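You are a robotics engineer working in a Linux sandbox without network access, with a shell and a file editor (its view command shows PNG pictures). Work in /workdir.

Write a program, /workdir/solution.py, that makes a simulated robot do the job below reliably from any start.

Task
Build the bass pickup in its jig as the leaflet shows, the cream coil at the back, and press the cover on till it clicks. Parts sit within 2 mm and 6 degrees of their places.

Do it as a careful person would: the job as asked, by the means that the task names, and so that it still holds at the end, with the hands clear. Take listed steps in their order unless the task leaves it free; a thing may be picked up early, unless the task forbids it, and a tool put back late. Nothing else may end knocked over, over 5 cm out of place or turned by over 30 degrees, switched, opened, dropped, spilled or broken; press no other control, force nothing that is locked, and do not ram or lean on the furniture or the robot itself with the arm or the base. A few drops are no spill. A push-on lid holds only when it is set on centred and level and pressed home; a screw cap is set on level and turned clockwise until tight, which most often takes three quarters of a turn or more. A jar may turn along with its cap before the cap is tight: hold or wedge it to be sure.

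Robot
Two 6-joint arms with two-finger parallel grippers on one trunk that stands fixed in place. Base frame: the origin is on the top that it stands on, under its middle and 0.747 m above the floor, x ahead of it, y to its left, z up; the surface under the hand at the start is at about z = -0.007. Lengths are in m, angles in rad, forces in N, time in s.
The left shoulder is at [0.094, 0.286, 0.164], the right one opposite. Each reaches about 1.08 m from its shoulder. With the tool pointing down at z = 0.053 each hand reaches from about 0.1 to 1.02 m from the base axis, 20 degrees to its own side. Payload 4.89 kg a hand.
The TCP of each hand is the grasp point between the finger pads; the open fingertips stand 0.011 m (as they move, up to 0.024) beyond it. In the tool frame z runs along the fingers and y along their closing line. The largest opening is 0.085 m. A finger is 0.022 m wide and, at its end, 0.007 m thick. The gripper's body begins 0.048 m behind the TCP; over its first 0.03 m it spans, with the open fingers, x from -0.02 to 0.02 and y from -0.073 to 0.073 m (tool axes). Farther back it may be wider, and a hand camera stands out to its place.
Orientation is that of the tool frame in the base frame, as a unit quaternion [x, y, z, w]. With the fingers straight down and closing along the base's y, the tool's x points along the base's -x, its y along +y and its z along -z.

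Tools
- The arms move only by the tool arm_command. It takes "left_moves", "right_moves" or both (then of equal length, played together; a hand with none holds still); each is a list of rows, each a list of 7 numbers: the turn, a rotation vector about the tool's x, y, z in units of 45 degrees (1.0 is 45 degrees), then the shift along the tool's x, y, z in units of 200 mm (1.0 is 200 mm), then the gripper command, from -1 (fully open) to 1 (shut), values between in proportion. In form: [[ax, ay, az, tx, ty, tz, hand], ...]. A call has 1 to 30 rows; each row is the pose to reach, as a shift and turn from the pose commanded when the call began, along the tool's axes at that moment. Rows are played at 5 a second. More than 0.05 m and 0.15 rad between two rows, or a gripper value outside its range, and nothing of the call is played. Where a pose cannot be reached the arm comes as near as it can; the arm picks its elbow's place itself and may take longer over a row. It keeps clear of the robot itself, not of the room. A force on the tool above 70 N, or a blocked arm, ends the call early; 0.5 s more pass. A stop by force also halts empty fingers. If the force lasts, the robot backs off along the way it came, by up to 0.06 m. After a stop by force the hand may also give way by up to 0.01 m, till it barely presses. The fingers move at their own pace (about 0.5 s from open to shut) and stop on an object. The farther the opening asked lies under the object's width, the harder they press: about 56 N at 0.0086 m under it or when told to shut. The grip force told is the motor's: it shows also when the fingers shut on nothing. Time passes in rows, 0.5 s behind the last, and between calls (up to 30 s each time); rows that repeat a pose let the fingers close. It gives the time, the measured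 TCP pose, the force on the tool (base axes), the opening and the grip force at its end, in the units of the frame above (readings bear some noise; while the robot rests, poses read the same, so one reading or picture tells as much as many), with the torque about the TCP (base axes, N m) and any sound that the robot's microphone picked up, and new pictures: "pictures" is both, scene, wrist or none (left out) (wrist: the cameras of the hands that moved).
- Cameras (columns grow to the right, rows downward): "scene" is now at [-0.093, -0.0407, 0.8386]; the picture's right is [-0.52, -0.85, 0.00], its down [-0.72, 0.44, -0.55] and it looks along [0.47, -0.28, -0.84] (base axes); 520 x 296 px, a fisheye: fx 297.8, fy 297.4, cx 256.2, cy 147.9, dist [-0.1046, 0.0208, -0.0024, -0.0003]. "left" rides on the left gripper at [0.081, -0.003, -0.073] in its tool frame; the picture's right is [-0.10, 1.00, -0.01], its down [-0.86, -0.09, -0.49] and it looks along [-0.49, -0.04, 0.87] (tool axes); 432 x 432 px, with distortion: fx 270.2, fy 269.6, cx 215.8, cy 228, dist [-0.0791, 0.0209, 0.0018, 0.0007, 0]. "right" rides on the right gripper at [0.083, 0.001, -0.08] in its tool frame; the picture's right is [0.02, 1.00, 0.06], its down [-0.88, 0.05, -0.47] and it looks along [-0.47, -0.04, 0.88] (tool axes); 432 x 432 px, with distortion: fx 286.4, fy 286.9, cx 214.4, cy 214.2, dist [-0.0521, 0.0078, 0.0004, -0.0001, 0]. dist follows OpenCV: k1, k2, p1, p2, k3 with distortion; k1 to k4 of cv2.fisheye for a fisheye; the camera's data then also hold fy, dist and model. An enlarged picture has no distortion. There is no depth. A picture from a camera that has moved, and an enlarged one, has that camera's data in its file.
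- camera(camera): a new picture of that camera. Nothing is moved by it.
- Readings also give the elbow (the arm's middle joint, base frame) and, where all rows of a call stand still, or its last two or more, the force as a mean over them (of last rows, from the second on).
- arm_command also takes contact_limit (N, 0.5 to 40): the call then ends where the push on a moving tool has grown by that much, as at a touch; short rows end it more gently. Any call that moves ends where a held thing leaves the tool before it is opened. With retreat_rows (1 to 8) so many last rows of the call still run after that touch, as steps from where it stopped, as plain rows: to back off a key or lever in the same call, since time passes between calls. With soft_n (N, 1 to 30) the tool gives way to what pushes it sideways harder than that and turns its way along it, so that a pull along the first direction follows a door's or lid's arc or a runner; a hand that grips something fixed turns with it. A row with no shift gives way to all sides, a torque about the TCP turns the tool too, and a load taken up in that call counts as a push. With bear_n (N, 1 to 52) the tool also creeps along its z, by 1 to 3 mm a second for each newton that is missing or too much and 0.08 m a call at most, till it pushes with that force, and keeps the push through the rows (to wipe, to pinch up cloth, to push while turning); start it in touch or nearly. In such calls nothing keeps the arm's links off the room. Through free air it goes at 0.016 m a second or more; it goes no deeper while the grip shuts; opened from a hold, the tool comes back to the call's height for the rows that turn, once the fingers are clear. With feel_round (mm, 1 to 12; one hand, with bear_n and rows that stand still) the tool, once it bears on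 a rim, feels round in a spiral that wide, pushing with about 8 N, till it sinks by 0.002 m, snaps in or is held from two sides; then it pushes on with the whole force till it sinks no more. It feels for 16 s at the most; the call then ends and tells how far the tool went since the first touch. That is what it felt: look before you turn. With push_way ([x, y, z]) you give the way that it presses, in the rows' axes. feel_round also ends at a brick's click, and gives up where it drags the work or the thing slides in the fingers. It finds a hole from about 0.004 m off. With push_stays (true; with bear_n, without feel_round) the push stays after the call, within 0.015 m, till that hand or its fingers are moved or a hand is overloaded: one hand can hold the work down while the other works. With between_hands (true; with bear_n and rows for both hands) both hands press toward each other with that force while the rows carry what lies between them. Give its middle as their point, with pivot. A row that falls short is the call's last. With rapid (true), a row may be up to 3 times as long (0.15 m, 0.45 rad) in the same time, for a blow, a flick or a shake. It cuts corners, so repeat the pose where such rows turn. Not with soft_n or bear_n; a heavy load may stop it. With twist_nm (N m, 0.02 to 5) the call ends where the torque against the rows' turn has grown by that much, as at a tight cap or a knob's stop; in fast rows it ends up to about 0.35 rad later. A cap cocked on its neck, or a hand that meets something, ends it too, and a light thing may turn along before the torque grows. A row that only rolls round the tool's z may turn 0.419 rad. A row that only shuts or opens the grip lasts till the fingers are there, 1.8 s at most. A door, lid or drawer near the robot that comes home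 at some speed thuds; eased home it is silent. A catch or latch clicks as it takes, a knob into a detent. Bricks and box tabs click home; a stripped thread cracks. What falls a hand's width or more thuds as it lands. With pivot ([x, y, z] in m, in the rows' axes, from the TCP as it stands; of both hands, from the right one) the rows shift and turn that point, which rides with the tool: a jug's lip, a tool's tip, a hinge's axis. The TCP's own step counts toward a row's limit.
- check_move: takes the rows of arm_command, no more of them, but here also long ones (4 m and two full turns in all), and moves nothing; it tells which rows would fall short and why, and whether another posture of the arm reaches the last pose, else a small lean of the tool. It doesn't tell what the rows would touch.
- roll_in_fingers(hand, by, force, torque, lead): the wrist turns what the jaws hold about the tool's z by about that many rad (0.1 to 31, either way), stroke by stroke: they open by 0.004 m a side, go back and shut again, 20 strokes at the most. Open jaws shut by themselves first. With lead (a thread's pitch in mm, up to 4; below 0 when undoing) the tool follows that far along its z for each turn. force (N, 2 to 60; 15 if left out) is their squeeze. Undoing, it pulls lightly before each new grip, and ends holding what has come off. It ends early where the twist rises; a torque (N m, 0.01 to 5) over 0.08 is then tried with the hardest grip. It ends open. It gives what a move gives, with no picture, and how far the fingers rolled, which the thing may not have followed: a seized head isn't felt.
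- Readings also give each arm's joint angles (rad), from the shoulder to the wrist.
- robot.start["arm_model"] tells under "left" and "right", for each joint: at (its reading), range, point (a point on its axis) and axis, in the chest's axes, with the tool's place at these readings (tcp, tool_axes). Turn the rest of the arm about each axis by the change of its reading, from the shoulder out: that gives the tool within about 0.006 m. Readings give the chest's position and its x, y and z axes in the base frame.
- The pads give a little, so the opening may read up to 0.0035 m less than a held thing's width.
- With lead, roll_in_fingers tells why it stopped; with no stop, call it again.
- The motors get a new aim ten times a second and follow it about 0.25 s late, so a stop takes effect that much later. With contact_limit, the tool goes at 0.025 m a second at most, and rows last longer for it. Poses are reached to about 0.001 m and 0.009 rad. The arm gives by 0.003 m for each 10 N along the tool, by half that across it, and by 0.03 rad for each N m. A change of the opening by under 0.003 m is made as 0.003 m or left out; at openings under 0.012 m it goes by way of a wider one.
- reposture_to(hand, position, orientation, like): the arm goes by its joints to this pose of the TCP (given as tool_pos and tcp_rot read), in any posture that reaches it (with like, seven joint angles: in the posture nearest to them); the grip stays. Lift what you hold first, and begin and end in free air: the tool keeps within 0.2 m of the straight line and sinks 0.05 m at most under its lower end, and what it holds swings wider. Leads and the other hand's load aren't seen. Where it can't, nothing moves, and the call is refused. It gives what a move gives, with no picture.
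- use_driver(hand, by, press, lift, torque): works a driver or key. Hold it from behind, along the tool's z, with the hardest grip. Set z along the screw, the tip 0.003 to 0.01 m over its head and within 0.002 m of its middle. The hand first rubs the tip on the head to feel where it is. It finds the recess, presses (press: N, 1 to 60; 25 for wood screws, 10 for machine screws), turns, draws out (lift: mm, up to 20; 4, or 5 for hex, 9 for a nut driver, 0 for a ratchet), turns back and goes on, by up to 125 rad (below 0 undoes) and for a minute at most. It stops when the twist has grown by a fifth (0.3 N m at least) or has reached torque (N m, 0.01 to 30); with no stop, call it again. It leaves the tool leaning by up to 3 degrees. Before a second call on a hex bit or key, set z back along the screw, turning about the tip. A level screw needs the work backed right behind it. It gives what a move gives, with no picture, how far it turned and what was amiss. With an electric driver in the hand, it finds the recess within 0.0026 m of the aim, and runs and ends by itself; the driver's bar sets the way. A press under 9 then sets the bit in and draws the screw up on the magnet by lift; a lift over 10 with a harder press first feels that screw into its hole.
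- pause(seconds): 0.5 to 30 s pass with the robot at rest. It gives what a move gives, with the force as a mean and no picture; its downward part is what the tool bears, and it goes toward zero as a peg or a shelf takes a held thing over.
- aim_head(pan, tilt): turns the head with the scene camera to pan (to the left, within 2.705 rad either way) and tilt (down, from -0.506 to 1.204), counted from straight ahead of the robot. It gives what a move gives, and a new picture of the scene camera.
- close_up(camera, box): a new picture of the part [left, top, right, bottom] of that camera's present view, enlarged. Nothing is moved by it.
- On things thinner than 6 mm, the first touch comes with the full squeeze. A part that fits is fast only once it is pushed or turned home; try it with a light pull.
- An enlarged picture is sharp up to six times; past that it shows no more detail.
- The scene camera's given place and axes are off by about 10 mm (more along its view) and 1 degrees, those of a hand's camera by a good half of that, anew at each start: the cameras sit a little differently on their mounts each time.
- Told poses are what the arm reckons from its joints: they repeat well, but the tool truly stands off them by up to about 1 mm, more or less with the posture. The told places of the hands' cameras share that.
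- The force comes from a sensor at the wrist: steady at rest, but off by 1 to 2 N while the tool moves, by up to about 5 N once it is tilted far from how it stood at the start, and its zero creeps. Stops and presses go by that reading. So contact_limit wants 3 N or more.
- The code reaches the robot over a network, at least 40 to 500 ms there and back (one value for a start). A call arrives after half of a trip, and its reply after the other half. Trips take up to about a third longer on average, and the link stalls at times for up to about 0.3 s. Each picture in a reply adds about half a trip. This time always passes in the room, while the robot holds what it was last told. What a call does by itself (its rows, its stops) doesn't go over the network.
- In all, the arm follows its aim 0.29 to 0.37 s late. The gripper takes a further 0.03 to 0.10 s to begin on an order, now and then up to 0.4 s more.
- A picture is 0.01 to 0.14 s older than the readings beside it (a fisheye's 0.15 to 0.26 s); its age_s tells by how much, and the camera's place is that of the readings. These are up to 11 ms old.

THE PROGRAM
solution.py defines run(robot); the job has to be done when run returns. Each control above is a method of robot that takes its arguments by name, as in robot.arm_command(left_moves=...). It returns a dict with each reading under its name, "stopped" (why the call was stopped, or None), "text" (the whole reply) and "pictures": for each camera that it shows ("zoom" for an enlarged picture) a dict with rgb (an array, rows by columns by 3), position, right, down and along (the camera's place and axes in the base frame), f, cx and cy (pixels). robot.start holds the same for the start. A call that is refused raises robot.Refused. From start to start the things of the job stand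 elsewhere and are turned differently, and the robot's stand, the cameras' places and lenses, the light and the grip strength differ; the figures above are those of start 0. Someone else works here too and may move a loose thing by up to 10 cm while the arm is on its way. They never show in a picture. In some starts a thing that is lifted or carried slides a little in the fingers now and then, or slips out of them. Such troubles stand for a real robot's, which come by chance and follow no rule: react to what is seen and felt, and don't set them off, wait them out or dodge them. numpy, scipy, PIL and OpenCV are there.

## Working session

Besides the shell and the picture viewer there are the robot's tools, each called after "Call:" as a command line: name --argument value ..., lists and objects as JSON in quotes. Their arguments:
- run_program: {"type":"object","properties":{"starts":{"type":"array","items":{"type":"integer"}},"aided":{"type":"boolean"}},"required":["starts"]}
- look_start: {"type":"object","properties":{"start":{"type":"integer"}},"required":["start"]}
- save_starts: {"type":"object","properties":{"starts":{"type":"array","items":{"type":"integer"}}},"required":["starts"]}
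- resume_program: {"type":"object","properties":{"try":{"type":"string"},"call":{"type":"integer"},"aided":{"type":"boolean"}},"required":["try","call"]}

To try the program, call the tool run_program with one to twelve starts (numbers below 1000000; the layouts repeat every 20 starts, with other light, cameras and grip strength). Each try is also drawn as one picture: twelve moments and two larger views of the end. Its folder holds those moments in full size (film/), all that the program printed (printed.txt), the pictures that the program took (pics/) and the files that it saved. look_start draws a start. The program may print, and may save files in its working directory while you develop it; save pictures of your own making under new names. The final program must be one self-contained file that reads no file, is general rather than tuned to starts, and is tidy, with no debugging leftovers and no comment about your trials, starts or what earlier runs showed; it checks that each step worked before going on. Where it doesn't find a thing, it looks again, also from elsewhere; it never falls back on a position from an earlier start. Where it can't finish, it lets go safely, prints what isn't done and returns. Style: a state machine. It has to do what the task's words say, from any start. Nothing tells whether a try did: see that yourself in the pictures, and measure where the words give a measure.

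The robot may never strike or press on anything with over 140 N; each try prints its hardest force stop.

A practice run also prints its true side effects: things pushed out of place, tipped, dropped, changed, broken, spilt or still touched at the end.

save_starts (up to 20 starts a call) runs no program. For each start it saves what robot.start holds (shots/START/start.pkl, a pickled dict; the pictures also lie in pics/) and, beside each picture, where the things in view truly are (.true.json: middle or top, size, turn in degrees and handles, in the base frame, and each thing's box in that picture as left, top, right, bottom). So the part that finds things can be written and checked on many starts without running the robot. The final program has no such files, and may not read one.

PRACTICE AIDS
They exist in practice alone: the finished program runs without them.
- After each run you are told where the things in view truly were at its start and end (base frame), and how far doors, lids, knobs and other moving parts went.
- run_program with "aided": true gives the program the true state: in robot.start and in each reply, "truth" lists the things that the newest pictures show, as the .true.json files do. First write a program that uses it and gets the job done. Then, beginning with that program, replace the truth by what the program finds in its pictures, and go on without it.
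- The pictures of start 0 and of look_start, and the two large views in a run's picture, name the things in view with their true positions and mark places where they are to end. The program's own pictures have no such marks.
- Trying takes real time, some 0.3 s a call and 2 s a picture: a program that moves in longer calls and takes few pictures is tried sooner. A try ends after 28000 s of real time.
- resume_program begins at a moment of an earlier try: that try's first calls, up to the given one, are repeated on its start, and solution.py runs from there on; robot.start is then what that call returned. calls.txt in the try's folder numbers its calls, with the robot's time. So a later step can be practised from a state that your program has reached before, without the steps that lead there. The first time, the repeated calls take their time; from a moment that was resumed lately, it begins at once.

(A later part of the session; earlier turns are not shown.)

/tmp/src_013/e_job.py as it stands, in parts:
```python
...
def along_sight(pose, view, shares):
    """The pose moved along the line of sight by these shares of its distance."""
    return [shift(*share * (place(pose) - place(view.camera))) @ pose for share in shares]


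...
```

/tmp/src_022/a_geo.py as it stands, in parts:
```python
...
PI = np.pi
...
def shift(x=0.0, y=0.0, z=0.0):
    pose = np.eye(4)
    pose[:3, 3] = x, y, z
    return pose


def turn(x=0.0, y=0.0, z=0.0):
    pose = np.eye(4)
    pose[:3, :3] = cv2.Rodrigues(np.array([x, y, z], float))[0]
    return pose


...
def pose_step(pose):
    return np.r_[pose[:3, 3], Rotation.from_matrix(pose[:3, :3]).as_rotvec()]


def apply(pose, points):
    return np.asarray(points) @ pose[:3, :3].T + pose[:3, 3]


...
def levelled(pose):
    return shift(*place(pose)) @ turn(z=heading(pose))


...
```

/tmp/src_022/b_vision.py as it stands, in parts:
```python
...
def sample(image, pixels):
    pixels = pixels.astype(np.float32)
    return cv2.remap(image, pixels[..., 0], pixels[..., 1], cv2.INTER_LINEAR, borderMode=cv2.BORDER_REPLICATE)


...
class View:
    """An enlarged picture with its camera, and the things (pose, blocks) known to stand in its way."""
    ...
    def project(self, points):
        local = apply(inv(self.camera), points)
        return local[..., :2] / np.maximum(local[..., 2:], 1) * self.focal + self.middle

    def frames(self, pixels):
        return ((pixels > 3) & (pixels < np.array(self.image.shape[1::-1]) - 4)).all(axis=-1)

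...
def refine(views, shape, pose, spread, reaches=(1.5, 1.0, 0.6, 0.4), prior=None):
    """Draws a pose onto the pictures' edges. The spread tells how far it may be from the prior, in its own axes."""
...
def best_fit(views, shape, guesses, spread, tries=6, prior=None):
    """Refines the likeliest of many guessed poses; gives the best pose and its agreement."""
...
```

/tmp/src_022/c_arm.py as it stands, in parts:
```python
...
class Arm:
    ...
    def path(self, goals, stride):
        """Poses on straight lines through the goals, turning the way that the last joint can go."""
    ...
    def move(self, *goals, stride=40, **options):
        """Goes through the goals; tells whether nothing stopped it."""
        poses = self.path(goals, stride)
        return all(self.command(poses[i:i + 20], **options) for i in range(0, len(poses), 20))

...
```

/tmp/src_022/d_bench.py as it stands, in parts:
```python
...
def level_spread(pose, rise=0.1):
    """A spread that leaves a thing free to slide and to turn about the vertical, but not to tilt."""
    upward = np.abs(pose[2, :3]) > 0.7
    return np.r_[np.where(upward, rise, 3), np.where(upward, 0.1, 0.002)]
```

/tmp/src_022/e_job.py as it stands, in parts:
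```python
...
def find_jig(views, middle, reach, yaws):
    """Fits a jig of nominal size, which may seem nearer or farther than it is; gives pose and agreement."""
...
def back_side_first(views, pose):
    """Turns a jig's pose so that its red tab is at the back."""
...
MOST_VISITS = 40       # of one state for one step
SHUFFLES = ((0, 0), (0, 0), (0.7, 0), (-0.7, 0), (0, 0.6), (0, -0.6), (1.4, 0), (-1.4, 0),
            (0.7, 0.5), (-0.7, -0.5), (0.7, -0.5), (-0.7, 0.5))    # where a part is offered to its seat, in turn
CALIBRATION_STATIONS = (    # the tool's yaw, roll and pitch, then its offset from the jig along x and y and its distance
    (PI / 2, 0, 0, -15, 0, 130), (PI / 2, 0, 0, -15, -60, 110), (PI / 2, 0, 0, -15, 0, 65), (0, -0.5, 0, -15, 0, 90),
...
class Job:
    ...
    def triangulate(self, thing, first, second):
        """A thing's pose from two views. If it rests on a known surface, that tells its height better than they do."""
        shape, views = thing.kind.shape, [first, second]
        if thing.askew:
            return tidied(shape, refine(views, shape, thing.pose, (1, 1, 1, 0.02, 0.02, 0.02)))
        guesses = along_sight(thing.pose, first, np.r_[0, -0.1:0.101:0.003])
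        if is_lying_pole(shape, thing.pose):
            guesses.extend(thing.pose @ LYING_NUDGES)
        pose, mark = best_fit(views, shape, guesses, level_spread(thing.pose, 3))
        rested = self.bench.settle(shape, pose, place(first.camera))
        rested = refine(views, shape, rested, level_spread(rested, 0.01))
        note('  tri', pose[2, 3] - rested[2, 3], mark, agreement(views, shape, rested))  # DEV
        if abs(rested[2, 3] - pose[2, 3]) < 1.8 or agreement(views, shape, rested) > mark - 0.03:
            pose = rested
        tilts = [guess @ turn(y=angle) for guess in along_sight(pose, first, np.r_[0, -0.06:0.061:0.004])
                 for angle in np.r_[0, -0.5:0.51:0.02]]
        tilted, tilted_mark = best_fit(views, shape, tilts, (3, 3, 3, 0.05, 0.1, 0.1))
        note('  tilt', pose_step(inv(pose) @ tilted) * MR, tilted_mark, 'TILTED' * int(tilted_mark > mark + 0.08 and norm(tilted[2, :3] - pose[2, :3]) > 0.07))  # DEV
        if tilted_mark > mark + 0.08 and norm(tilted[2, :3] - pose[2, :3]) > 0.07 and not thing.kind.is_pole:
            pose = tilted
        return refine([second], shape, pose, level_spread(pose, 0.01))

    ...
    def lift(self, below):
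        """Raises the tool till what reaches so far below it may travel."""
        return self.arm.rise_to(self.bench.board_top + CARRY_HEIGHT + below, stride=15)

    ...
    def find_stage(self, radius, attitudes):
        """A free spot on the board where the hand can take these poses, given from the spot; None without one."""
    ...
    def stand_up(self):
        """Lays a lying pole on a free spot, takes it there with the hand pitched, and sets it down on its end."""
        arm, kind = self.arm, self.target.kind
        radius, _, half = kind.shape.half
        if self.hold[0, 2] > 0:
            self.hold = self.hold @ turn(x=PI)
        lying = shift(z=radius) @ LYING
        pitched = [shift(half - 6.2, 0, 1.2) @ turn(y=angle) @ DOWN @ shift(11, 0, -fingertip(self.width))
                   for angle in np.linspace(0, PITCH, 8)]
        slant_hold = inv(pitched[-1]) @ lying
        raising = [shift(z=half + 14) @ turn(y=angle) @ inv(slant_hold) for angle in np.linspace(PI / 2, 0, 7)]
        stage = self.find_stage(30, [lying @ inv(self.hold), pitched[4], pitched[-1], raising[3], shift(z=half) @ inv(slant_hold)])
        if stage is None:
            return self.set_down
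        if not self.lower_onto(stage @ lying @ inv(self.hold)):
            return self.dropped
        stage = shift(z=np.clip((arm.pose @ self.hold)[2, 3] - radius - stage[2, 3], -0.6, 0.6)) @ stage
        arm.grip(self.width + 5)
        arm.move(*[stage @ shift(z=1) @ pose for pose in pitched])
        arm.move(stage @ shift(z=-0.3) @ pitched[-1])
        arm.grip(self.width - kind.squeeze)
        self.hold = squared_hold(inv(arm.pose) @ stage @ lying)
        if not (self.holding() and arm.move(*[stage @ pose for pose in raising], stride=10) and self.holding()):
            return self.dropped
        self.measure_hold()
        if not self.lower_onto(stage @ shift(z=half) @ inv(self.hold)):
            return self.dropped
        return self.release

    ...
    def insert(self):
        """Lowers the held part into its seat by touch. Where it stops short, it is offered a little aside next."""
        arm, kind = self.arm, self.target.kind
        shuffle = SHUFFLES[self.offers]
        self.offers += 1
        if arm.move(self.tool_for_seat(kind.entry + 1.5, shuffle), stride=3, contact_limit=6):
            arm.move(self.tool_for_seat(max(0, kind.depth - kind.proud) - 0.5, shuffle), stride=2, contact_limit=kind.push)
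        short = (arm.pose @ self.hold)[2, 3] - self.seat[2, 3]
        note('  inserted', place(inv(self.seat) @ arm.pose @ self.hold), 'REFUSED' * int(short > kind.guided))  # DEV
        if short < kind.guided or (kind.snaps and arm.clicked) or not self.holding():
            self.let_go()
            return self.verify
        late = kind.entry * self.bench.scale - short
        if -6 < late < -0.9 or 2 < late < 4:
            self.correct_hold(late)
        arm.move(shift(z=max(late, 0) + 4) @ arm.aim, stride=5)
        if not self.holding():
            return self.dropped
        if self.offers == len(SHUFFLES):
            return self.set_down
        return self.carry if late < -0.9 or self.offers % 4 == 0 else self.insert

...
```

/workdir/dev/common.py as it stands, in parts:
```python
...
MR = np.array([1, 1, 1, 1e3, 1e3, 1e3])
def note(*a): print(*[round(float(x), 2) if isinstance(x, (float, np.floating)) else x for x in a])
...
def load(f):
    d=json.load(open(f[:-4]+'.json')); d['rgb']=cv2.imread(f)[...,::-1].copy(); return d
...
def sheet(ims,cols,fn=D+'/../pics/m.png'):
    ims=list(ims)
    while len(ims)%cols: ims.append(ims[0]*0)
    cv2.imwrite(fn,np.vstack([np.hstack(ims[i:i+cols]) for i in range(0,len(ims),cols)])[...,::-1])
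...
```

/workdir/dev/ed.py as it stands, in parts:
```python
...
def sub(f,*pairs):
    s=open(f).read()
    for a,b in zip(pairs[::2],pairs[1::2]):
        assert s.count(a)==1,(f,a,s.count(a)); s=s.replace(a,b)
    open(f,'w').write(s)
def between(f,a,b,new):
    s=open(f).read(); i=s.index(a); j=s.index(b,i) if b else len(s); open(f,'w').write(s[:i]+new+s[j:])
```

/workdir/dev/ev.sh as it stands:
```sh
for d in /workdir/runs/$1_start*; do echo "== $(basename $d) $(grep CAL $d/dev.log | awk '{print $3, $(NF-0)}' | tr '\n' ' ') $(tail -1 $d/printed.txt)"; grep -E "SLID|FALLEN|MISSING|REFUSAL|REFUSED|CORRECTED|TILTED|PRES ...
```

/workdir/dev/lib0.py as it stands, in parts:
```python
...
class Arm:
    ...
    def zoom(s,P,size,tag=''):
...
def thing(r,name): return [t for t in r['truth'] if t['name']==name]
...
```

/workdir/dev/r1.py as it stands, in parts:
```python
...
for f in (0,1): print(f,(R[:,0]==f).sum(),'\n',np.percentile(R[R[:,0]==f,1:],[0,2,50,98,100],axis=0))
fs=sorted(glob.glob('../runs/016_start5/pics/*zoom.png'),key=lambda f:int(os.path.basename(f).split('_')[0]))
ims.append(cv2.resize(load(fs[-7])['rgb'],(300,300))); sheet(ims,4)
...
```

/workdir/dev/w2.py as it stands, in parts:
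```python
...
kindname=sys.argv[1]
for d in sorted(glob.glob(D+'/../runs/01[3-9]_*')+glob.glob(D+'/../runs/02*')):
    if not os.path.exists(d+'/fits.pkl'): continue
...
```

```bash
cd /workdir/dev; cat ed.py; cat > /tmp/e.py <<'E'
import sys; sys.path.insert(0,'/workdir/dev')
from ed import *
f='e_job.py'
sub(f,'''SHUFFLES = ((0, 0), (0, 0), (0.7, 0), (-0.7, 0), (0, 0.6), (0, -0.6), (1.4, 0), (-1.4, 0),
            (0.7, 0.5), (-0.7, -0.5), (0.7, -0.5), (-0.7, 0.5))    # where a part is offered to its seat, in turn
''','''SHUFFLES = (           # where a part is offered to its seat, in turn
    (0, 0), (0, 0), (0.5, 0), (-0.5, 0), (0, 0), (0, 0.6), (0, -0.6), (0, 0),
    (0.9, 0), (-0.9, 0), (0.4, 0.4), (-0.4, -0.4), (1.4, 0), (-1.4, 0), (0.5, -1), (-0.5, 1))
''')
sub(f,'''        arm.move(shift(z=max(late, 0) + 4) @ arm.aim, stride=5)
''','''        raised = shift(z=max(late, 0) + 4) @ arm.aim
        arm.move(raised, raised @ turn(z=0.025 * (-1) ** self.offers), stride=5)    # so that the wrist settles anew
''')
sub(f,'''        radius, _, half = kind.shape.half
        if self.hold[0, 2] > 0:''','''        radius, _, half = kind.shape.half
        self.lift(26)
        if self.hold[0, 2] > 0:''')
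sub(f,'''        stage = self.find_stage(30, [lying @ inv(self.hold), pitched[4], pitched[-1], raising[3], shift(z=half) @ inv(slant_hold)])
''','''        beyond = shift(z=half - 3) @ turn(y=-0.05) @ inv(slant_hold)
        stage = self.find_stage(30, [lying @ inv(self.hold), pitched[4], pitched[-1], raising[3], beyond])
''')
between(f,'''        tilts = [guess @ turn(y=angle)''','''        return refine([second], shape, pose, level_spread(pose, 0.01))''','''        if not thing.kind.is_pole:
            tilts = [guess @ turn(y=angle) for guess in along_sight(pose, first, np.r_[0, -0.06:0.061:0.004])
                     for angle in np.r_[0, -0.5:0.51:0.02]]
            tilted, tilted_mark = best_fit(views, shape, tilts, (3, 3, 3, 0.05, 0.1, 0.1))
            if tilted_mark > mark + 0.08 and norm(tilted[2, :3] - pose[2, :3]) > 0.07:
                note('  TILTED', pose_step(inv(pose) @ tilted) * MR, tilted_mark)  # DEV
                pose = tilted
''')
E
python /tmp/e.py; grep -n "def triangulate" -A26 src/e_job.py; python build.py; ls ../runs/022_start40/pics | head -20; cat common.py
```

```text
import os
os.chdir(os.path.dirname(os.path.abspath(__file__))+'/src')
def sub(f,*pairs):
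    s=open(f).read()
    for a,b in zip(pairs[::2],pairs[1::2]):
        assert s.count(a)==1,(f,a,s.count(a)); s=s.replace(a,b)
    open(f,'w').write(s)
def between(f,a,b,new):
    s=open(f).read(); i=s.index(a); j=s.index(b,i) if b else len(s); open(f,'w').write(s[:i]+new+s[j:])
259:    def triangulate(self, thing, first, second):
260-        """A thing's pose from two views. If it rests on a known surface, that tells its height better than they do."""
261-        shape, views = thing.kind.shape, [first, second]
262-        if thing.askew:
263-            return tidied(shape, refine(views, shape, thing.pose, (1, 1, 1, 0.02, 0.02, 0.02)))
264-        guesses = along_sight(thing.pose, first, np.r_[0, -0.1:0.101:0.003])
265-        if is_lying_pole(shape, thing.pose):
266-            guesses.extend(thing.pose @ LYING_NUDGES)
267-        pose, mark = best_fit(views, shape, guesses, level_spread(thing.pose, 3))
268-        rested = self.bench.settle(shape, pose, place(first.camera))
269-        rested = refine(views, shape, rested, level_spread(rested, 0.01))
270-        note('  tri', pose[2, 3] - rested[2, 3], mark, agreement(views, shape, rested))  # DEV
271-        if abs(rested[2, 3] - pose[2, 3]) < 1.8 or agreement(views, shape, rested) > mark - 0.03:
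272-            pose = rested
273-        if not thing.kind.is_pole:
274-            tilts = [guess @ turn(y=angle) for guess in along_sight(pose, first, np.r_[0, -0.06:0.061:0.004])
275-                     for angle in np.r_[0, -0.5:0.51:0.02]]
276-            tilted, tilted_mark = best_fit(views, shape, tilts, (3, 3, 3, 0.05, 0.1, 0.1))
277-            if tilted_mark > mark + 0.08 and norm(tilted[2, :3] - pose[2, :3]) > 0.07:
278-                note('  TILTED', pose_step(inv(pose) @ tilted) * MR, tilted_mark)  # DEV
279-                pose = tilted
280-        return refine([second], shape, pose, level_spread(pose, 0.01))
281-
282-    def grasps(self, arm, leans):
283-        """Ways to take the target, as (cost, tool pose, gap), the best first."""
284-        thing, options = self.target, []
285-        for (cost, pose, width), gap in product(holds(thing, leans), (5, 2.5)):
1758 lines
000_left.json
000_left.png
000_right.json
000_right.png
000_scene.json
000_scene.png
010_scene.json
010_scene.png
011_zoom.json
011_zoom.png
012_zoom.json
012_zoom.png
013_zoom.json
013_zoom.png
014_zoom.json
014_zoom.png
015_zoom.json
015_zoom.png
016_zoom.json
016_zoom.png
import json,glob,time,pickle,sys,os
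D=os.path.dirname(os.path.abspath(__file__))
for f in sorted(glob.glob(D+'/src/[a-z]_*.py')): exec(compile(open(f).read(),f,'exec'))
np.set_printoptions(precision=2,suppress=True,linewidth=190,legacy='1.25')
MR = np.array([1, 1, 1, 1e3, 1e3, 1e3])
def note(*a): print(*[round(float(x), 2) if isinstance(x, (float, np.floating)) else x for x in a])
def keep(*a): pass
def load(f):
    d=json.load(open(f[:-4]+'.json')); d['rgb']=cv2.imread(f)[...,::-1].copy(); return d
def rgb(v): return np.clip(np.exp(v.image)-25,0,255).astype(np.uint8)
def overlay(v,shape,pose,size=380,field=None,text='',dots=True):
    c=v.project(place(pose)); k=size/(field*v.pixels_per_mm(pose)) if field else size/len(v.image)
    M=np.array([[k,0,size/2-k*c[0]],[0,k,size/2-k*c[1]]]) if field else np.array([[k,0,0],[0,k,0]])
    im=cv2.warpAffine(getattr(v,'rgb',None) if hasattr(v,'rgb') else rgb(v),M,(size,size),flags=cv2.INTER_CUBIC)
    if dots:
      for p in v.project(apply(pose,v.outline(shape,pose)[:,:3])): cv2.circle(im,tuple(np.round(M@np.r_[p,1]*8).astype(int)),6,(0,255,255),-1,cv2.LINE_AA,3)
    cv2.putText(im,text,(2,12),0,.4,(255,255,0),1); return im
def sheet(ims,cols,fn=D+'/../pics/m.png'):
    ims=list(ims)
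    while len(ims)%cols: ims.append(ims[0]*0)
    cv2.imwrite(fn,np.vstack([np.hstack(ims[i:i+cols]) for i in range(0,len(ims),cols)])[...,::-1])
def fits(run):
    out=[]
    with open(run+'/fits.pkl','rb') as f:
        while True:
            try: e=pickle.load(f); e['run']=run; out.append(e)
            except EOFError: return out
def view_of(e):
    n=[int(l.split()[0]) for l in open(e['run']+'/calls.txt') if 'close_up' in l].index(e['call'])
    p=load(sorted(glob.glob(e['run']+'/pics/*_zoom.png'),key=lambda f:int(os.path.basename(f).split('_')[0]))[n]); v=View(p,np.eye(4),e['screens']); v.camera=e['camera']; v.rgb=p['rgb']; return v
```

```bash
cd /workdir/dev; cat > w3.py <<'E'
from common import *
import re
ims=[]
for d in sorted(glob.glob(D+'/../runs/'+sys.argv[1]+'_*')):
    fs=sorted(glob.glob(d+'/pics/*zoom.png'),key=lambda f:int(os.path.basename(f).split('_')[0]))[:6]
    ps=[load(f) for f in fs]; vs=[View(p,np.eye(4)) for p in ps]
    r,m=find_jig(vs,np.array([300,0,20]),(280,400),np.arange(0,PI,.06)); r=back_side_first(vs,r)
    L=levelled(r)@shift(0,205,-25.6)@turn(x=-0.45)
    u,w=np.meshgrid(np.arange(-270,270,1.1),np.arange(370,-20,-1.1))
    P=apply(L,np.dstack([u,0*u,w])); im=np.zeros((*u.shape,3),np.uint8)
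    for p,v in zip(ps,vs):
        px=v.project(P); ok=v.frames(px); im[ok]=sample(p['rgb'],px)[ok]
    cv2.putText(im,d.split('start')[1],(2,14),0,.5,(255,255,0),1); ims.append(im)
sheet(ims,4)
E
python w3.py 022
```

```text
(no output)
```

View /workdir/pics/m.png

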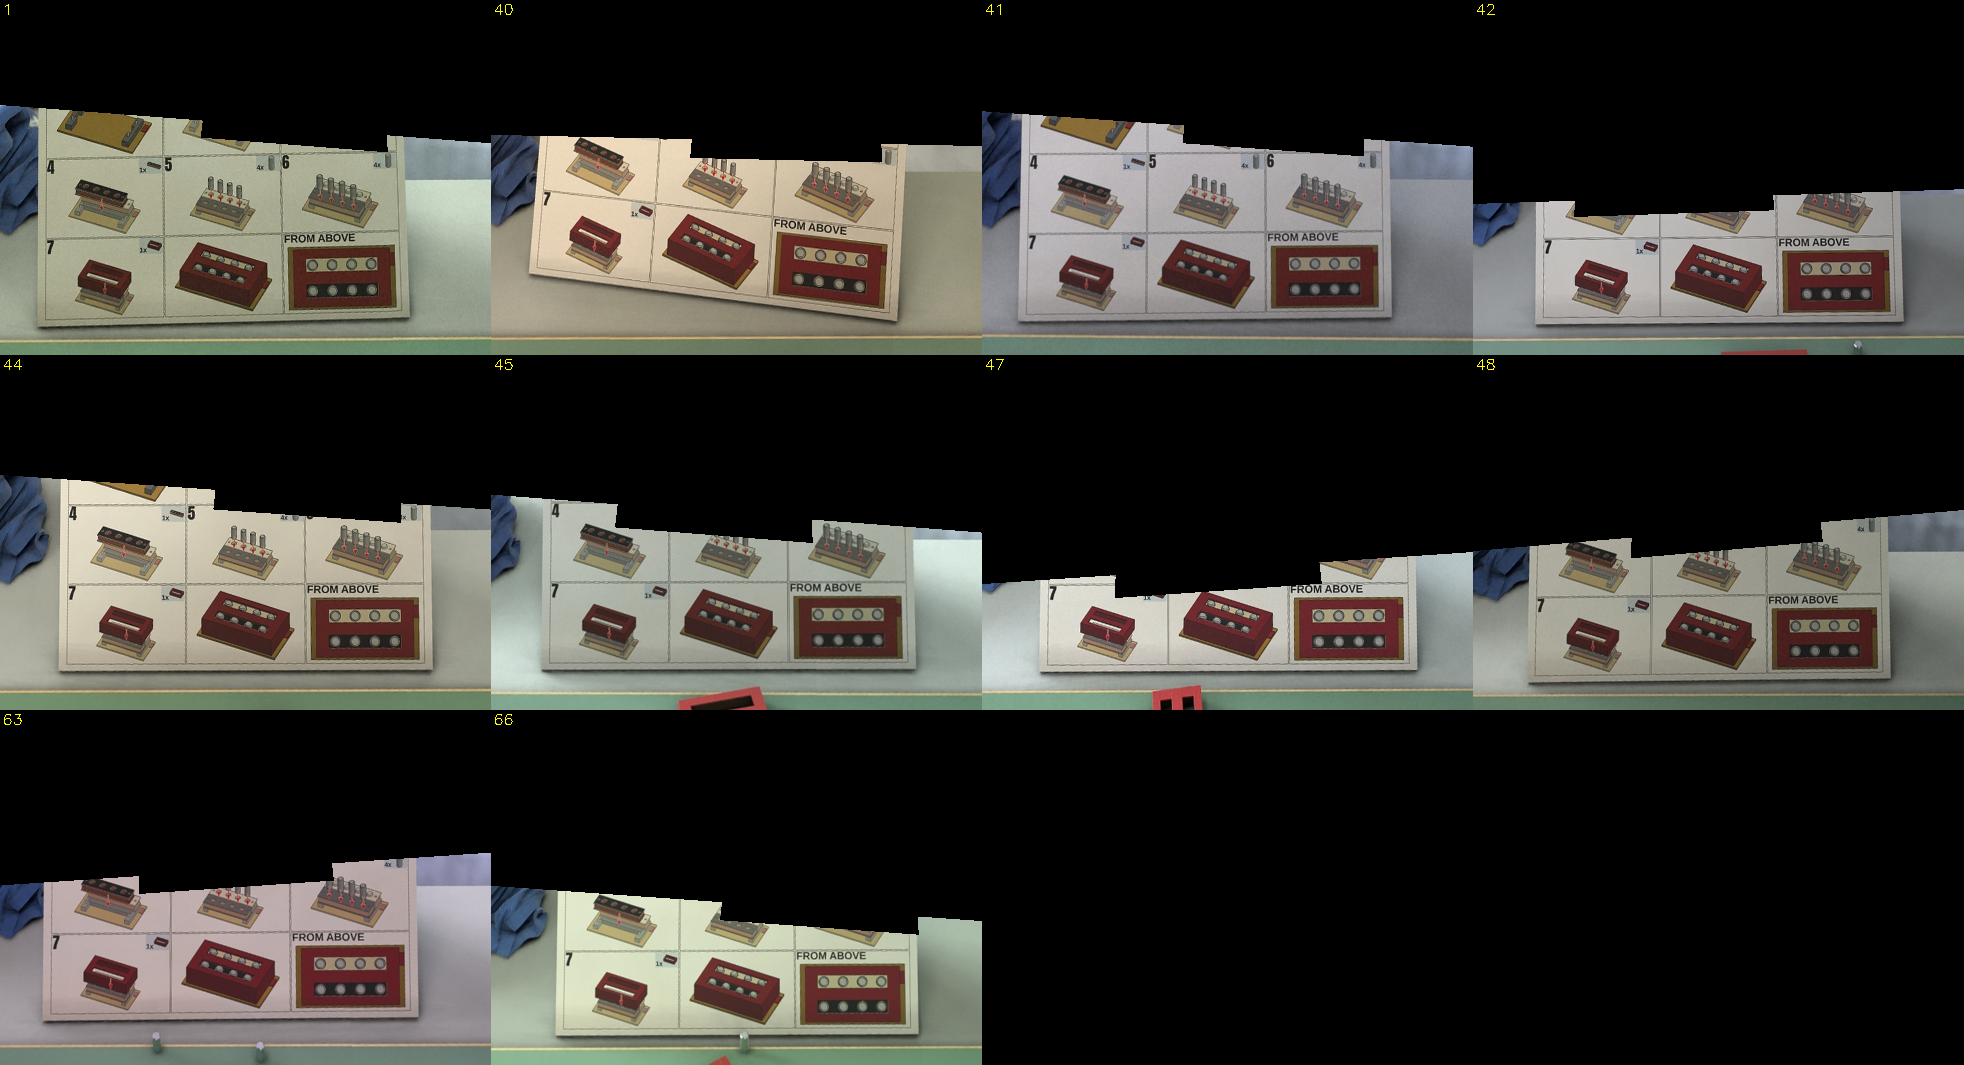

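Call:
run_program --starts '[60,61,62,83,64,65,86,67,68,49]'

```text
start 60: the program ran to its end; ended at 553 s after 394 calls; force stops 0; side effects: none; picture: runs/023_start60/film.png
truly, at the start (base frame, m): bar magnet middle [0.169, 0.219, 0.015], turned -121.0 degrees; cream coil middle [0.229, 0.222, 0.011], turned -87.0 degrees; black coil middle [0.305, 0.167, 0.011], turned -32.0 degrees; pickup cover middle [0.343, -0.011, 0.016], turned -175.0 degrees; blue band t-shirt middle [0.654, 0.458, 0.035], its own corners (two of the hem, then the upper outer ends) [[0.639, 0.569, -0.005], [0.677, 0.442, -0.005], [0.526, 0.545, -0.005], [0.713, 0.533, -0.006]], the middle of its top edge [0.629, 0.331, -0.004], 13% lying open; pickup leaflet middle [0.578, 0.085, 0.126], turned -95.0 degrees; pickup kit board middle [0.284, 0.049, 0.006], turned -87.0 degrees; pickup base plate middle [0.242, 0.047, 0.023], turned -87.0 degrees; folded band t-shirt middle [0.927, 0.521, 0.023], turned -176.0 degrees; folded band t-shirt middle [0.92, 0.515, 0.002], turned -179.0 degrees
truly, at the end (base frame, m): cream coil middle [0.254, 0.048, 0.032], turned -87.0 degrees; black coil middle [0.232, 0.047, 0.032], turned 93.0 degrees; pole piece middle [0.232, 0.038, 0.03], turned 52.0 degrees; pole piece middle [0.255, 0.021, 0.03], turned 36.0 degrees; pole piece middle [0.231, 0.073, 0.03], turned -99.0 degrees; pole piece middle [0.232, 0.055, 0.03], turned -31.0 degrees; pole piece middle [0.254, 0.056, 0.03], turned 171.0 degrees; pole piece middle [0.233, 0.021, 0.03], turned -147.0 degrees; pole piece middle [0.255, 0.039, 0.03], turned -166.0 degrees; pole piece middle [0.252, 0.074, 0.03], turned -83.0 degrees; pickup cover middle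 [0.243, 0.047, 0.03], turned 93.0 degrees; pickup base plate middle [0.243, 0.047, 0.023], turned -87.0 degrees; pickup kit board middle [0.284, 0.049, 0.006], turned -87.0 degrees; pickup leaflet middle [0.578, 0.085, 0.126], turned -95.0 degrees
The pickup is built and its cover has clicked home.

start 61: the program ran to its end; ended at 782 s after 582 calls; force stops 0; side effects: none; picture: runs/023_start61/film.png
truly, at the start (base frame, m): bar magnet middle [0.159, 0.186, 0.016], turned 93.0 degrees; cream coil middle [0.21, 0.139, 0.012], turned -117.0 degrees; black coil middle [0.274, 0.204, 0.012], turned -84.0 degrees; pickup cover middle [0.328, 0.056, 0.018], turned -165.0 degrees; pickup leaflet middle [0.549, 0.075, 0.127], turned -83.0 degrees; blue band t-shirt middle [0.628, 0.448, 0.036], its own corners (two of the hem, then the upper outer ends) [[0.608, 0.558, -0.004], [0.652, 0.433, -0.005], [0.496, 0.528, -0.004], [0.683, 0.525, -0.005]], the middle of its top edge [0.609, 0.32, -0.003], 13% lying open
truly, at the end (base frame, m): cream coil middle [0.247, 0.019, 0.034], turned -84.0 degrees; black coil middle [0.224, 0.017, 0.034], turned -84.0 degrees; pole piece middle [0.246, 0.029, 0.032], turned -52.0 degrees; pole piece middle [0.223, 0.026, 0.032], turned -8.0 degrees; pole piece middle [0.225, 0.008, 0.032], turned -110.0 degrees; pole piece middle [0.249, -0.007, 0.032], turned 134.0 degrees; pole piece middle [0.248, 0.01, 0.032], turned -153.0 degrees; pole piece middle [0.221, 0.044, 0.032], turned -12.0 degrees; pole piece middle [0.226, -0.01, 0.032], turned -95.0 degrees; pole piece middle [0.244, 0.046, 0.032], turned 87.0 degrees; pickup cover middle [0.235, 0.018, 0.032], turned -84.0 degrees;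 pickup base plate middle [0.235, 0.018, 0.025], turned -84.0 degrees; pickup kit board middle [0.278, 0.022, 0.008], turned -84.0 degrees; pickup leaflet middle [0.549, 0.075, 0.127], turned -83.0 degrees
The pickup is built and its cover has clicked home.

start 62: the program ran to its end; ended at 555 s after 406 calls; force stops 0; side effects: none; picture: runs/023_start62/film.png
truly, at the start (base frame, m): bar magnet middle [0.253, 0.156, 0.021], turned 87.0 degrees; cream coil middle [0.316, 0.152, 0.017], turned -93.0 degrees; black coil middle [0.418, 0.055, 0.017], turned 113.0 degrees; pickup cover middle [0.45, -0.087, 0.022], turned 88.0 degrees; pickup leaflet middle [0.631, -0.051, 0.131], turned -93.0 degrees; blue band t-shirt middle [0.766, 0.332, 0.04], its own corners (two of the hem, then the upper outer ends) [[0.763, 0.445, 0.0], [0.787, 0.314, 0.0], [0.648, 0.432, 0.0], [0.832, 0.401, -0.001]], the middle of its top edge [0.727, 0.209, 0.001], 13% lying open; pickup base plate middle [0.311, -0.032, 0.03], turned -93.0 degrees; pickup kit board middle [0.354, -0.035, 0.012], turned -93.0 degrees
truly, at the end (base frame, m): cream coil middle [0.323, -0.032, 0.039], turned -94.0 degrees; black coil middle [0.3, -0.031, 0.039], turned 86.0 degrees; pole piece middle [0.301, -0.003, 0.037], turned -150.0 degrees; pole piece middle [0.324, -0.005, 0.037], turned -126.0 degrees; pole piece middle [0.321, -0.06, 0.037], turned 76.0 degrees; pole piece middle [0.299, -0.04, 0.037], turned 120.0 degrees; pole piece middle [0.298, -0.058, 0.037], turned -129.0 degrees; pole piece middle [0.3, -0.022, 0.037], turned 30.0 degrees; pole piece middle [0.323, -0.023, 0.037], turned 33.0 degrees; pole piece middle [0.322, -0.042, 0.037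], turned -127.0 degrees; pickup cover middle [0.311, -0.032, 0.036], turned 86.0 degrees; pickup base plate middle [0.311, -0.032, 0.03], turned -93.0 degrees; pickup kit board middle [0.354, -0.035, 0.012], turned -93.0 degrees; pickup leaflet middle [0.631, -0.051, 0.131], turned -93.0 degrees
The pickup is built and its cover has clicked home.

start 83: the program ran to its end; ended at 642 s after 470 calls; force stops 0; side effects: none; picture: runs/023_start83/film.png
truly, at the start (base frame, m): bar magnet middle [0.226, 0.191, 0.017], turned -103.0 degrees; cream coil middle [0.231, 0.129, 0.013], turned -145.0 degrees; black coil middle [0.336, 0.174, 0.013], turned -97.0 degrees; pole piece middle [0.347, -0.153, 0.019], turned -179.0 degrees; pole piece middle [0.435, -0.036, 0.019], turned 127.0 degrees; pole piece middle [0.459, 0.073, 0.019], turned -23.0 degrees; pole piece middle [0.355, -0.07, 0.019], turned 84.0 degrees; pickup cover middle [0.361, 0.013, 0.018], turned -159.0 degrees; pickup leaflet middle [0.584, -0.018, 0.128], turned -96.0 degrees; blue band t-shirt middle [0.734, 0.338, 0.037], its own corners (two of the hem, then the upper outer ends) [[0.738, 0.451, -0.003], [0.754, 0.319, -0.003], [0.623, 0.445, -0.003], [0.805, 0.403, -0.004]], the middle of its top edge [0.688, 0.217, -0.002], 13% lying open; pickup kit board middle [0.3, -0.002, 0.009], turned -97.0 degrees
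truly, at the end (base frame, m): cream coil middle [0.27, 0.001, 0.034], turned -97.0 degrees; black coil middle [0.248, 0.004, 0.034], turned -97.0 degrees; pole piece middle [0.249, 0.013, 0.032], turned -133.0 degrees; pole piece middle [0.245, -0.023, 0.032], turned 73.0 degrees; pole piece middle [0.269, -0.008, 0.032], turned 73.0 degrees; pole piece middle [0.274, 0.028, 0.032], turned 72.0 degrees; pole piece middle [0.247, -0.004, 0.032], turned 162.0 degrees; pole piece middle [0.271, 0.01, 0.032], turned -154.0 degrees; pole piece middle [0.268, -0.026, 0.032], turned -86.0 degrees; pole piece middle [0.251, 0.031, 0.032], turned 117.0 degrees; pickup cover middle [0.259, 0.003, 0.032], turned 84.0 degrees; pickup base plate middle [0.259, 0.003, 0.026], turned -97.0 degrees; pickup kit board middle [0.301, -0.002, 0.009], turned -97.0 degrees; pickup leaflet middle [0.584, -0.018, 0.128], turned -96.0 degrees
The pickup is built and its cover has clicked home.

start 64: the program ran to its end; ended at 754 s after 569 calls; force stops 0; side effects: none; picture: runs/023_start64/film.png
truly, at the start (base frame, m): bar magnet middle [0.136, 0.219, 0.013], turned -84.0 degrees; cream coil middle [0.198, 0.225, 0.01], turned -84.0 degrees; black coil middle [0.259, 0.231, 0.01], turned -84.0 degrees; pickup cover middle [0.331, 0.038, 0.015], turned 174.0 degrees; blue band t-shirt middle [0.612, 0.476, 0.033], its own corners (two of the hem, then the upper outer ends) [[0.592, 0.587, -0.007], [0.636, 0.462, -0.007], [0.48, 0.556, -0.007], [0.667, 0.554, -0.007]], the middle of its top edge [0.594, 0.348, -0.005], 13% lying open; pickup leaflet middle [0.539, 0.077, 0.124], turned -84.0 degrees
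truly, at the end (base frame, m): cream coil middle [0.231, 0.047, 0.031], turned -84.0 degrees; black coil middle [0.209, 0.045, 0.031], turned -84.0 degrees; pole piece middle [0.211, 0.017, 0.029], turned -39.0 degrees; pole piece middle [0.232, 0.037, 0.029], turned -163.0 degrees; pole piece middle [0.206, 0.072, 0.029], turned 62.0 degrees; pole piece middle [0.228, 0.073, 0.029], turned -97.0 degrees; pole piece middle [0.234, 0.02, 0.029], turned -95.0 degrees; pole piece middle [0.208, 0.053, 0.029], turned 62.0 degrees; pole piece middle [0.209, 0.036, 0.029], turned 62.0 degrees; pole piece middle [0.23, 0.055, 0.029], turned -95.0 degrees; pickup cover middle [0.22, 0.045, 0.029], turned 95.0 degrees; pickup base plate middle [0.22, 0.045, 0.022], turned -84.0 degrees; pickup kit board middle [0.263, 0.05, 0.005], turned -84.0 degrees; pickup leaflet middle [0.539, 0.077, 0.124], turned -84.0 degrees
The pickup is built and its cover has clicked home.

start 65: the program ran to its end; ended at 618 s after 460 calls; force stops 0; side effects: none; picture: runs/023_start65/film.png
truly, at the start (base frame, m): bar magnet middle [0.218, 0.118, 0.014], turned -84.0 degrees; cream coil middle [0.288, 0.056, 0.011], turned 90.0 degrees; black coil middle [0.393, 0.067, 0.011], turned -57.0 degrees; pole piece middle [0.427, -0.284, 0.016], turned -81.0 degrees; pole piece middle [0.457, -0.202, 0.016], turned -71.0 degrees; pole piece middle [0.446, -0.154, 0.016], turned -13.0 degrees; pole piece middle [0.39, -0.159, 0.016], turned -153.0 degrees; pickup cover middle [0.456, -0.018, 0.016], turned -73.0 degrees; pickup leaflet middle [0.626, -0.01, 0.125], turned -83.0 degrees; pickup kit board middle [0.346, -0.048, 0.006], turned -84.0 degrees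; pickup base plate middle [0.304, -0.053, 0.023], turned -84.0 degrees
truly, at the end (base frame, m): cream coil middle [0.315, -0.052, 0.032], turned 96.0 degrees; black coil middle [0.293, -0.054, 0.032], turned -84.0 degrees; pole piece middle [0.29, -0.028, 0.03], turned -117.0 degrees; pole piece middle [0.317, -0.061, 0.03], turned 18.0 degrees; pole piece middle [0.319, -0.079, 0.03], turned 162.0 degrees; pole piece middle [0.315, -0.043, 0.03], turned 15.0 degrees; pole piece middle [0.313, -0.025, 0.03], turned -85.0 degrees; pole piece middle [0.294, -0.064, 0.03], turned -50.0 degrees; pole piece middle [0.292, -0.046, 0.03], turned -50.0 degrees; pole piece middle [0.296, -0.081, 0.03], turned 172.0 degrees; pickup cover middle [0.304, -0.053, 0.03], turned -83.0 degrees; pickup base plate middle [0.304, -0.053, 0.023], turned -84.0 degrees; pickup kit board middle [0.346, -0.048, 0.006], turned -84.0 degrees; pickup leaflet middle [0.626, -0.01, 0.125], turned -83.0 degrees
The pickup is built and its cover has clicked home.

start 86: the program ran to its end; ended at 832 s after 757 calls; force stops 0; side effects: none; picture: runs/023_start86/film.png
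truly, at the start (base frame, m): bar magnet middle [0.225, 0.252, 0.02], turned -84.0 degrees; cream coil middle [0.289, 0.259, 0.016], turned -84.0 degrees; black coil middle [0.364, 0.198, 0.016], turned 71.0 degrees; pole piece middle [0.438, -0.075, 0.022], turned -41.0 degrees; pole piece middle [0.471, -0.05, 0.022], turned 64.0 degrees; pole piece middle [0.273, -0.241, 0.022], turned -144.0 degrees; pole piece middle [0.515, 0.085, 0.022], turned 63.0 degrees; pole piece middle [0.377, -0.069, 0.022], turned 80.0 degrees; pickup cover middle [0.437, 0.095, 0.022], turned 38.0 degrees; pickup leaflet middle [0.634, 0.107, 0.13], turned -84.0 degrees; pickup kit board middle [0.357, 0.078, 0.011], turned -84.0 degrees; pickup base plate middle [0.313, 0.073, 0.029], turned -84.0 degrees
truly, at the end (base frame, m): cream coil middle [0.325, 0.075, 0.038], turned -84.0 degrees; black coil middle [0.302, 0.073, 0.038], turned 96.0 degrees; pole piece middle [0.301, 0.082, 0.036], turned 24.0 degrees; pole piece middle [0.323, 0.103, 0.036], turned 130.0 degrees; pole piece middle [0.299, 0.101, 0.036], turned 164.0 degrees; pole piece middle [0.326, 0.066, 0.036], turned -66.0 degrees; pole piece middle [0.329, 0.048, 0.036], turned -90.0 degrees; pole piece middle [0.305, 0.045, 0.036], turned 129.0 degrees; pole piece middle [0.325, 0.084, 0.036], turned -173.0 degrees; pole piece middle [0.303, 0.064, 0.036], turned 147.0 degrees; pickup cover middle [0.314, 0.074, 0.036], turned 96.0 degrees; pickup base plate middle [0.314, 0.074, 0.029], turned -84.0 degrees; pickup kit board middle [0.357, 0.078, 0.011], turned -84.0 degrees; pickup leaflet middle [0.634, 0.107, 0.13], turned -84.0 degrees
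The pickup is built and its cover has clicked home.

start 67: the program ran to its end; ended at 616 s after 427 calls; force stops 0; side effects: none; picture: runs/023_start67/film.png
truly, at the start (base frame, m): bar magnet middle [0.273, 0.193, 0.016], turned -95.0 degrees; cream coil middle [0.334, 0.187, 0.012], turned -95.0 degrees; black coil middle [0.391, 0.13, 0.012], turned -55.0 degrees; pole piece middle [0.377, 0.096, 0.018], turned -55.0 degrees; pole piece middle [0.375, -0.095, 0.018], turned 89.0 degrees; pickup cover middle [0.462, 0.041, 0.018], turned 3.0 degrees; pickup leaflet middle [0.64, -0.021, 0.127], turned -95.0 degrees; pickup base plate middle [0.322, 0.009, 0.025], turned -95.0 degrees; pickup kit board middle [0.364, 0.005, 0.008], turned -95.0 degrees
truly, at the end (base frame, m): bar magnet middle [0.322, 0.009, 0.023], turned -96.0 degrees; cream coil middle [0.333, 0.008, 0.034], turned -96.0 degrees; black coil middle [0.311, 0.01, 0.034], turned -95.0 degrees; pole piece middle [0.334, 0.017, 0.031], turned 30.0 degrees; pole piece middle [0.336, 0.035, 0.031], turned -17.0 degrees; pole piece middle [0.308, -0.017, 0.031], turned 122.0 degrees; pole piece middle [0.31, 0.001, 0.031], turned -39.0 degrees; pole piece middle [0.311, 0.019, 0.031], turned 142.0 degrees; pole piece middle [0.331, -0.019, 0.031], turned 142.0 degrees; pole piece middle [0.332, -0.001, 0.031], turned -47.0 degrees; pole piece middle [0.313, 0.037, 0.031], turned 164.0 degrees; pickup cover middle [0.322, 0.009, 0.031], turned -95.0 degrees; pickup base plate middle [0.322, 0.009, 0.025], turned -95.0 degrees; pickup kit board middle [0.364, 0.005, 0.008], turned -95.0 degrees; pickup leaflet middle [0.64, -0.021, 0.127], turned -95.0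 degrees
The pickup is built and its cover has clicked home.

start 68: the program ran to its end; ended at 566 s after 364 calls; force stops 0; side effects: none; picture: runs/023_start68/film.png
truly, at the start (base frame, m): bar magnet middle [0.277, 0.232, 0.022], turned 81.0 degrees; cream coil middle [0.296, 0.16, 0.018], turned -120.0 degrees; black coil middle [0.392, 0.219, 0.018], turned -97.0 degrees; pole piece middle [0.379, -0.023, 0.023], turned -103.0 degrees; pole piece middle [0.338, -0.296, 0.012], turned -4.0 degrees; pole piece middle [0.362, -0.097, 0.023], turned 162.0 degrees; pickup cover middle [0.427, 0.084, 0.023], turned 66.0 degrees; pickup leaflet middle [0.633, 0.016, 0.132], turned -96.0 degrees; pickup kit board middle [0.355, 0.035, 0.013], turned -97.0 degrees; pickup base plate middle [0.311, 0.041, 0.031], turned -97.0 degrees; blue band t-shirt middle [0.789, 0.376, 0.041], its own corners (two of the hem, then the upper outer ends) [[0.793, 0.488, 0.001], [0.809, 0.356, 0.0], [0.678, 0.483, 0.0], [0.86, 0.44, 0.0]], the middle of its top edge [0.743, 0.255, 0.002], 13% lying open
truly, at the end (base frame, m): cream coil middle [0.324, 0.04, 0.04], turned -97.0 degrees; black coil middle [0.3, 0.043, 0.04], turned -97.0 degrees; pole piece middle [0.297, 0.016, 0.038], turned 47.0 degrees; pole piece middle [0.304, 0.071, 0.038], turned -17.0 degrees; pole piece middle [0.324, 0.05, 0.038], turned -49.0 degrees; pole piece middle [0.327, 0.068, 0.038], turned 140.0 degrees; pole piece middle [0.299, 0.033, 0.038], turned 74.0 degrees; pole piece middle [0.322, 0.031, 0.038], turned -52.0 degrees; pole piece middle [0.32, 0.013, 0.038], turned -123.0 degrees; pole piece middle [0.302, 0.052, 0.038], turned -147.0 degrees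; pickup cover middle [0.312, 0.041, 0.038], turned 83.0 degrees; pickup base plate middle [0.312, 0.041, 0.031], turned -97.0 degrees; pickup kit board middle [0.355, 0.036, 0.013], turned -97.0 degrees; pickup leaflet middle [0.633, 0.016, 0.132], turned -96.0 degrees
The pickup is built and its cover has clicked home.

start 49: the program ran to its end; ended at 784 s after 513 calls; force stops 0; side effects: none; picture: runs/023_start49/film.png
truly, at the start (base frame, m): bar magnet middle [0.251, 0.235, 0.017], turned -96.0 degrees; cream coil middle [0.314, 0.228, 0.013], turned -96.0 degrees; black coil middle [0.386, 0.166, 0.013], turned 57.0 degrees; pickup cover middle [0.407, 0.03, 0.018], turned 138.0 degrees; blue band t-shirt middle [0.771, 0.387, 0.036], its own corners (two of the hem, then the upper outer ends) [[0.774, 0.5, -0.004], [0.792, 0.368, -0.004], [0.659, 0.493, -0.004], [0.841, 0.452, -0.004]], the middle of its top edge [0.727, 0.266, -0.002], 13% lying open; pickup leaflet middle [0.618, 0.02, 0.127], turned -96.0 degrees
truly, at the end (base frame, m): cream coil middle [0.31, 0.045, 0.035], turned -96.0 degrees; black coil middle [0.288, 0.048, 0.035], turned 84.0 degrees; pole piece middle [0.313, 0.073, 0.032], turned -175.0 degrees; pole piece middle [0.285, 0.02, 0.032], turned -173.0 degrees; pole piece middle [0.307, 0.019, 0.032], turned -180.0 degrees; pole piece middle [0.291, 0.075, 0.032], turned -85.0 degrees; pole piece middle [0.311, 0.055, 0.032], turned -130.0 degrees; pole piece middle [0.289, 0.057, 0.032], turned -103.0 degrees; pole piece middle [0.309, 0.037, 0.032], turned -17.0 degrees; pole piece middle [0.287, 0.039, 0.032], turned 118.0 degrees; pickup cover middle [0.299, 0.047, 0.032], turned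 -96.0 degrees; pickup base plate middle [0.299, 0.047, 0.026], turned -96.0 degrees; pickup kit board middle [0.341, 0.042, 0.008], turned -96.0 degrees; pickup leaflet middle [0.618, 0.02, 0.127], turned -96.0 degrees
The pickup is built and its cover has clicked home.
```

```bash
cd /workdir/dev; sh ev.sh 023 60 | sed -E 's/[0-9]+ PRESSED [-0-9.]+ False\|//g; s/ \[([^]]*) ([-0-9.]+) ?\] REFUSED/R\2/g'
```

```text
== 023_start49 right 0.23  The pickup is built and its cover has clicked home.
441 SLID|510 PRESSED -0.38 True|
== 023_start60 right 0.22 left 0.29  The pickup is built and its cover has clicked home.
375 R5.83|391 PRESSED -0.69 True|
== 023_start61 right 0.34 left 0.44  The pickup is built and its cover has clicked home.
125 pass_over magnet|125 survey magnet|155 R7.07|158 R6.97|161 R7.07|164 R7.17|172 R7.18|175 R6.98|178 R7.38|181 R7.08|189 R7.48|192 R7.38|195 R7.38|198 R7.27|206 R7.08|209 R7.48|212 R7.28|215 R7.18|216 set_down magnet|233 survey magnet|503 stand_up pole 4 black coil|515 SLID|579 PRESSED -0.35 True|
== 023_start62 right 0.2 left 0.47  The pickup is built and its cover has clicked home.
104 dropped black coil|112 FALLEN [-93.8 103.17 -8.27] [0. 0. 1.] 0.75|403 PRESSED -0.28 True|
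== 023_start64 right 0.21 left 0.23  The pickup is built and its cover has clicked home.
125 pass_over magnet|125 survey magnet|191 pass_over magnet|197 FALLEN [-24.73 -48.78 2.25] [-0. -0.99 -0.16] 0.38|206 survey magnet|445 SLID|469 SLID|566 PRESSED -0.54 True|
== 023_start65 right 0.33 left 0.36  The pickup is built and its cover has clicked home.
80 pass_over cream coil|81 survey cream coil|133 dropped black coil|141 FALLEN [-38.62 29.93 10.4 ] [-0.29 0.96 -0.01] 0.64|149 set_down black coil|174 R13.47|457 PRESSED -0.35 True|
== 023_start67 right 0.23 left 0.24  The pickup is built and its cover has clicked home.
318 dropped pole 3 black coil|326 FALLEN [121.41 -74.86 -2.25] [0. 0. 1.] 0.77|368 R18.94|371 R19.04|374 R18.94|403 SLID|408 R19.26|424 PRESSED -0.64 True|
== 023_start68 right 0.33  The pickup is built and its cover has clicked home.
168 R19.86|190 SLID|238 SLID|361 PRESSED -0.79 True|
== 023_start83 right 0.32 left 0.28  The pickup is built and its cover has clicked home.
85 dropped cream coil|93 FALLEN [-122.24 -42.18 -8.21] [ 0.03 -0.01 1. ] 0.7|402 dropped pole 4 black coil|410 FALLEN [ 18.49 177.29 -3.37] [0. 0. 1.] 0.78|451 R7.25|467 PRESSED -0.33 True|
== 023_start86 right 0.21  The pickup is built and its cover has clicked home.
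121 pass_over pole 1 cream coil|297 survey pole 4 black coil|440 pass_over pole 4 black coil|446 FALLEN [-25.62 -17.97 31.38] [0. 0. 1.] 0.35|446 survey pole 4 black coil|463 pass_over pole 4 black coil|471 survey pole 4 black coil|488 pass_over pole 4 black coil|488 sweep pole 4 black coil|507 pass_over pole 4 black coil|513 FALLEN [38.37 13.65 21.99] [0.12 0.99 0. ] 0.51|519 GRASP FAILED|521 pass_over pole 4 black coil|527 FALLEN [ 47.99 -17.16 0.66] [0.01 1. 0. ] 0.38|527 survey pole 4 black coil|668 pass_over pole 4 black coil|668 sweep pole 4 black coil|693 pass_over pole 4 black coil|693 sweep pole 4 black coil|754 PRESSED -0.17 True|
```

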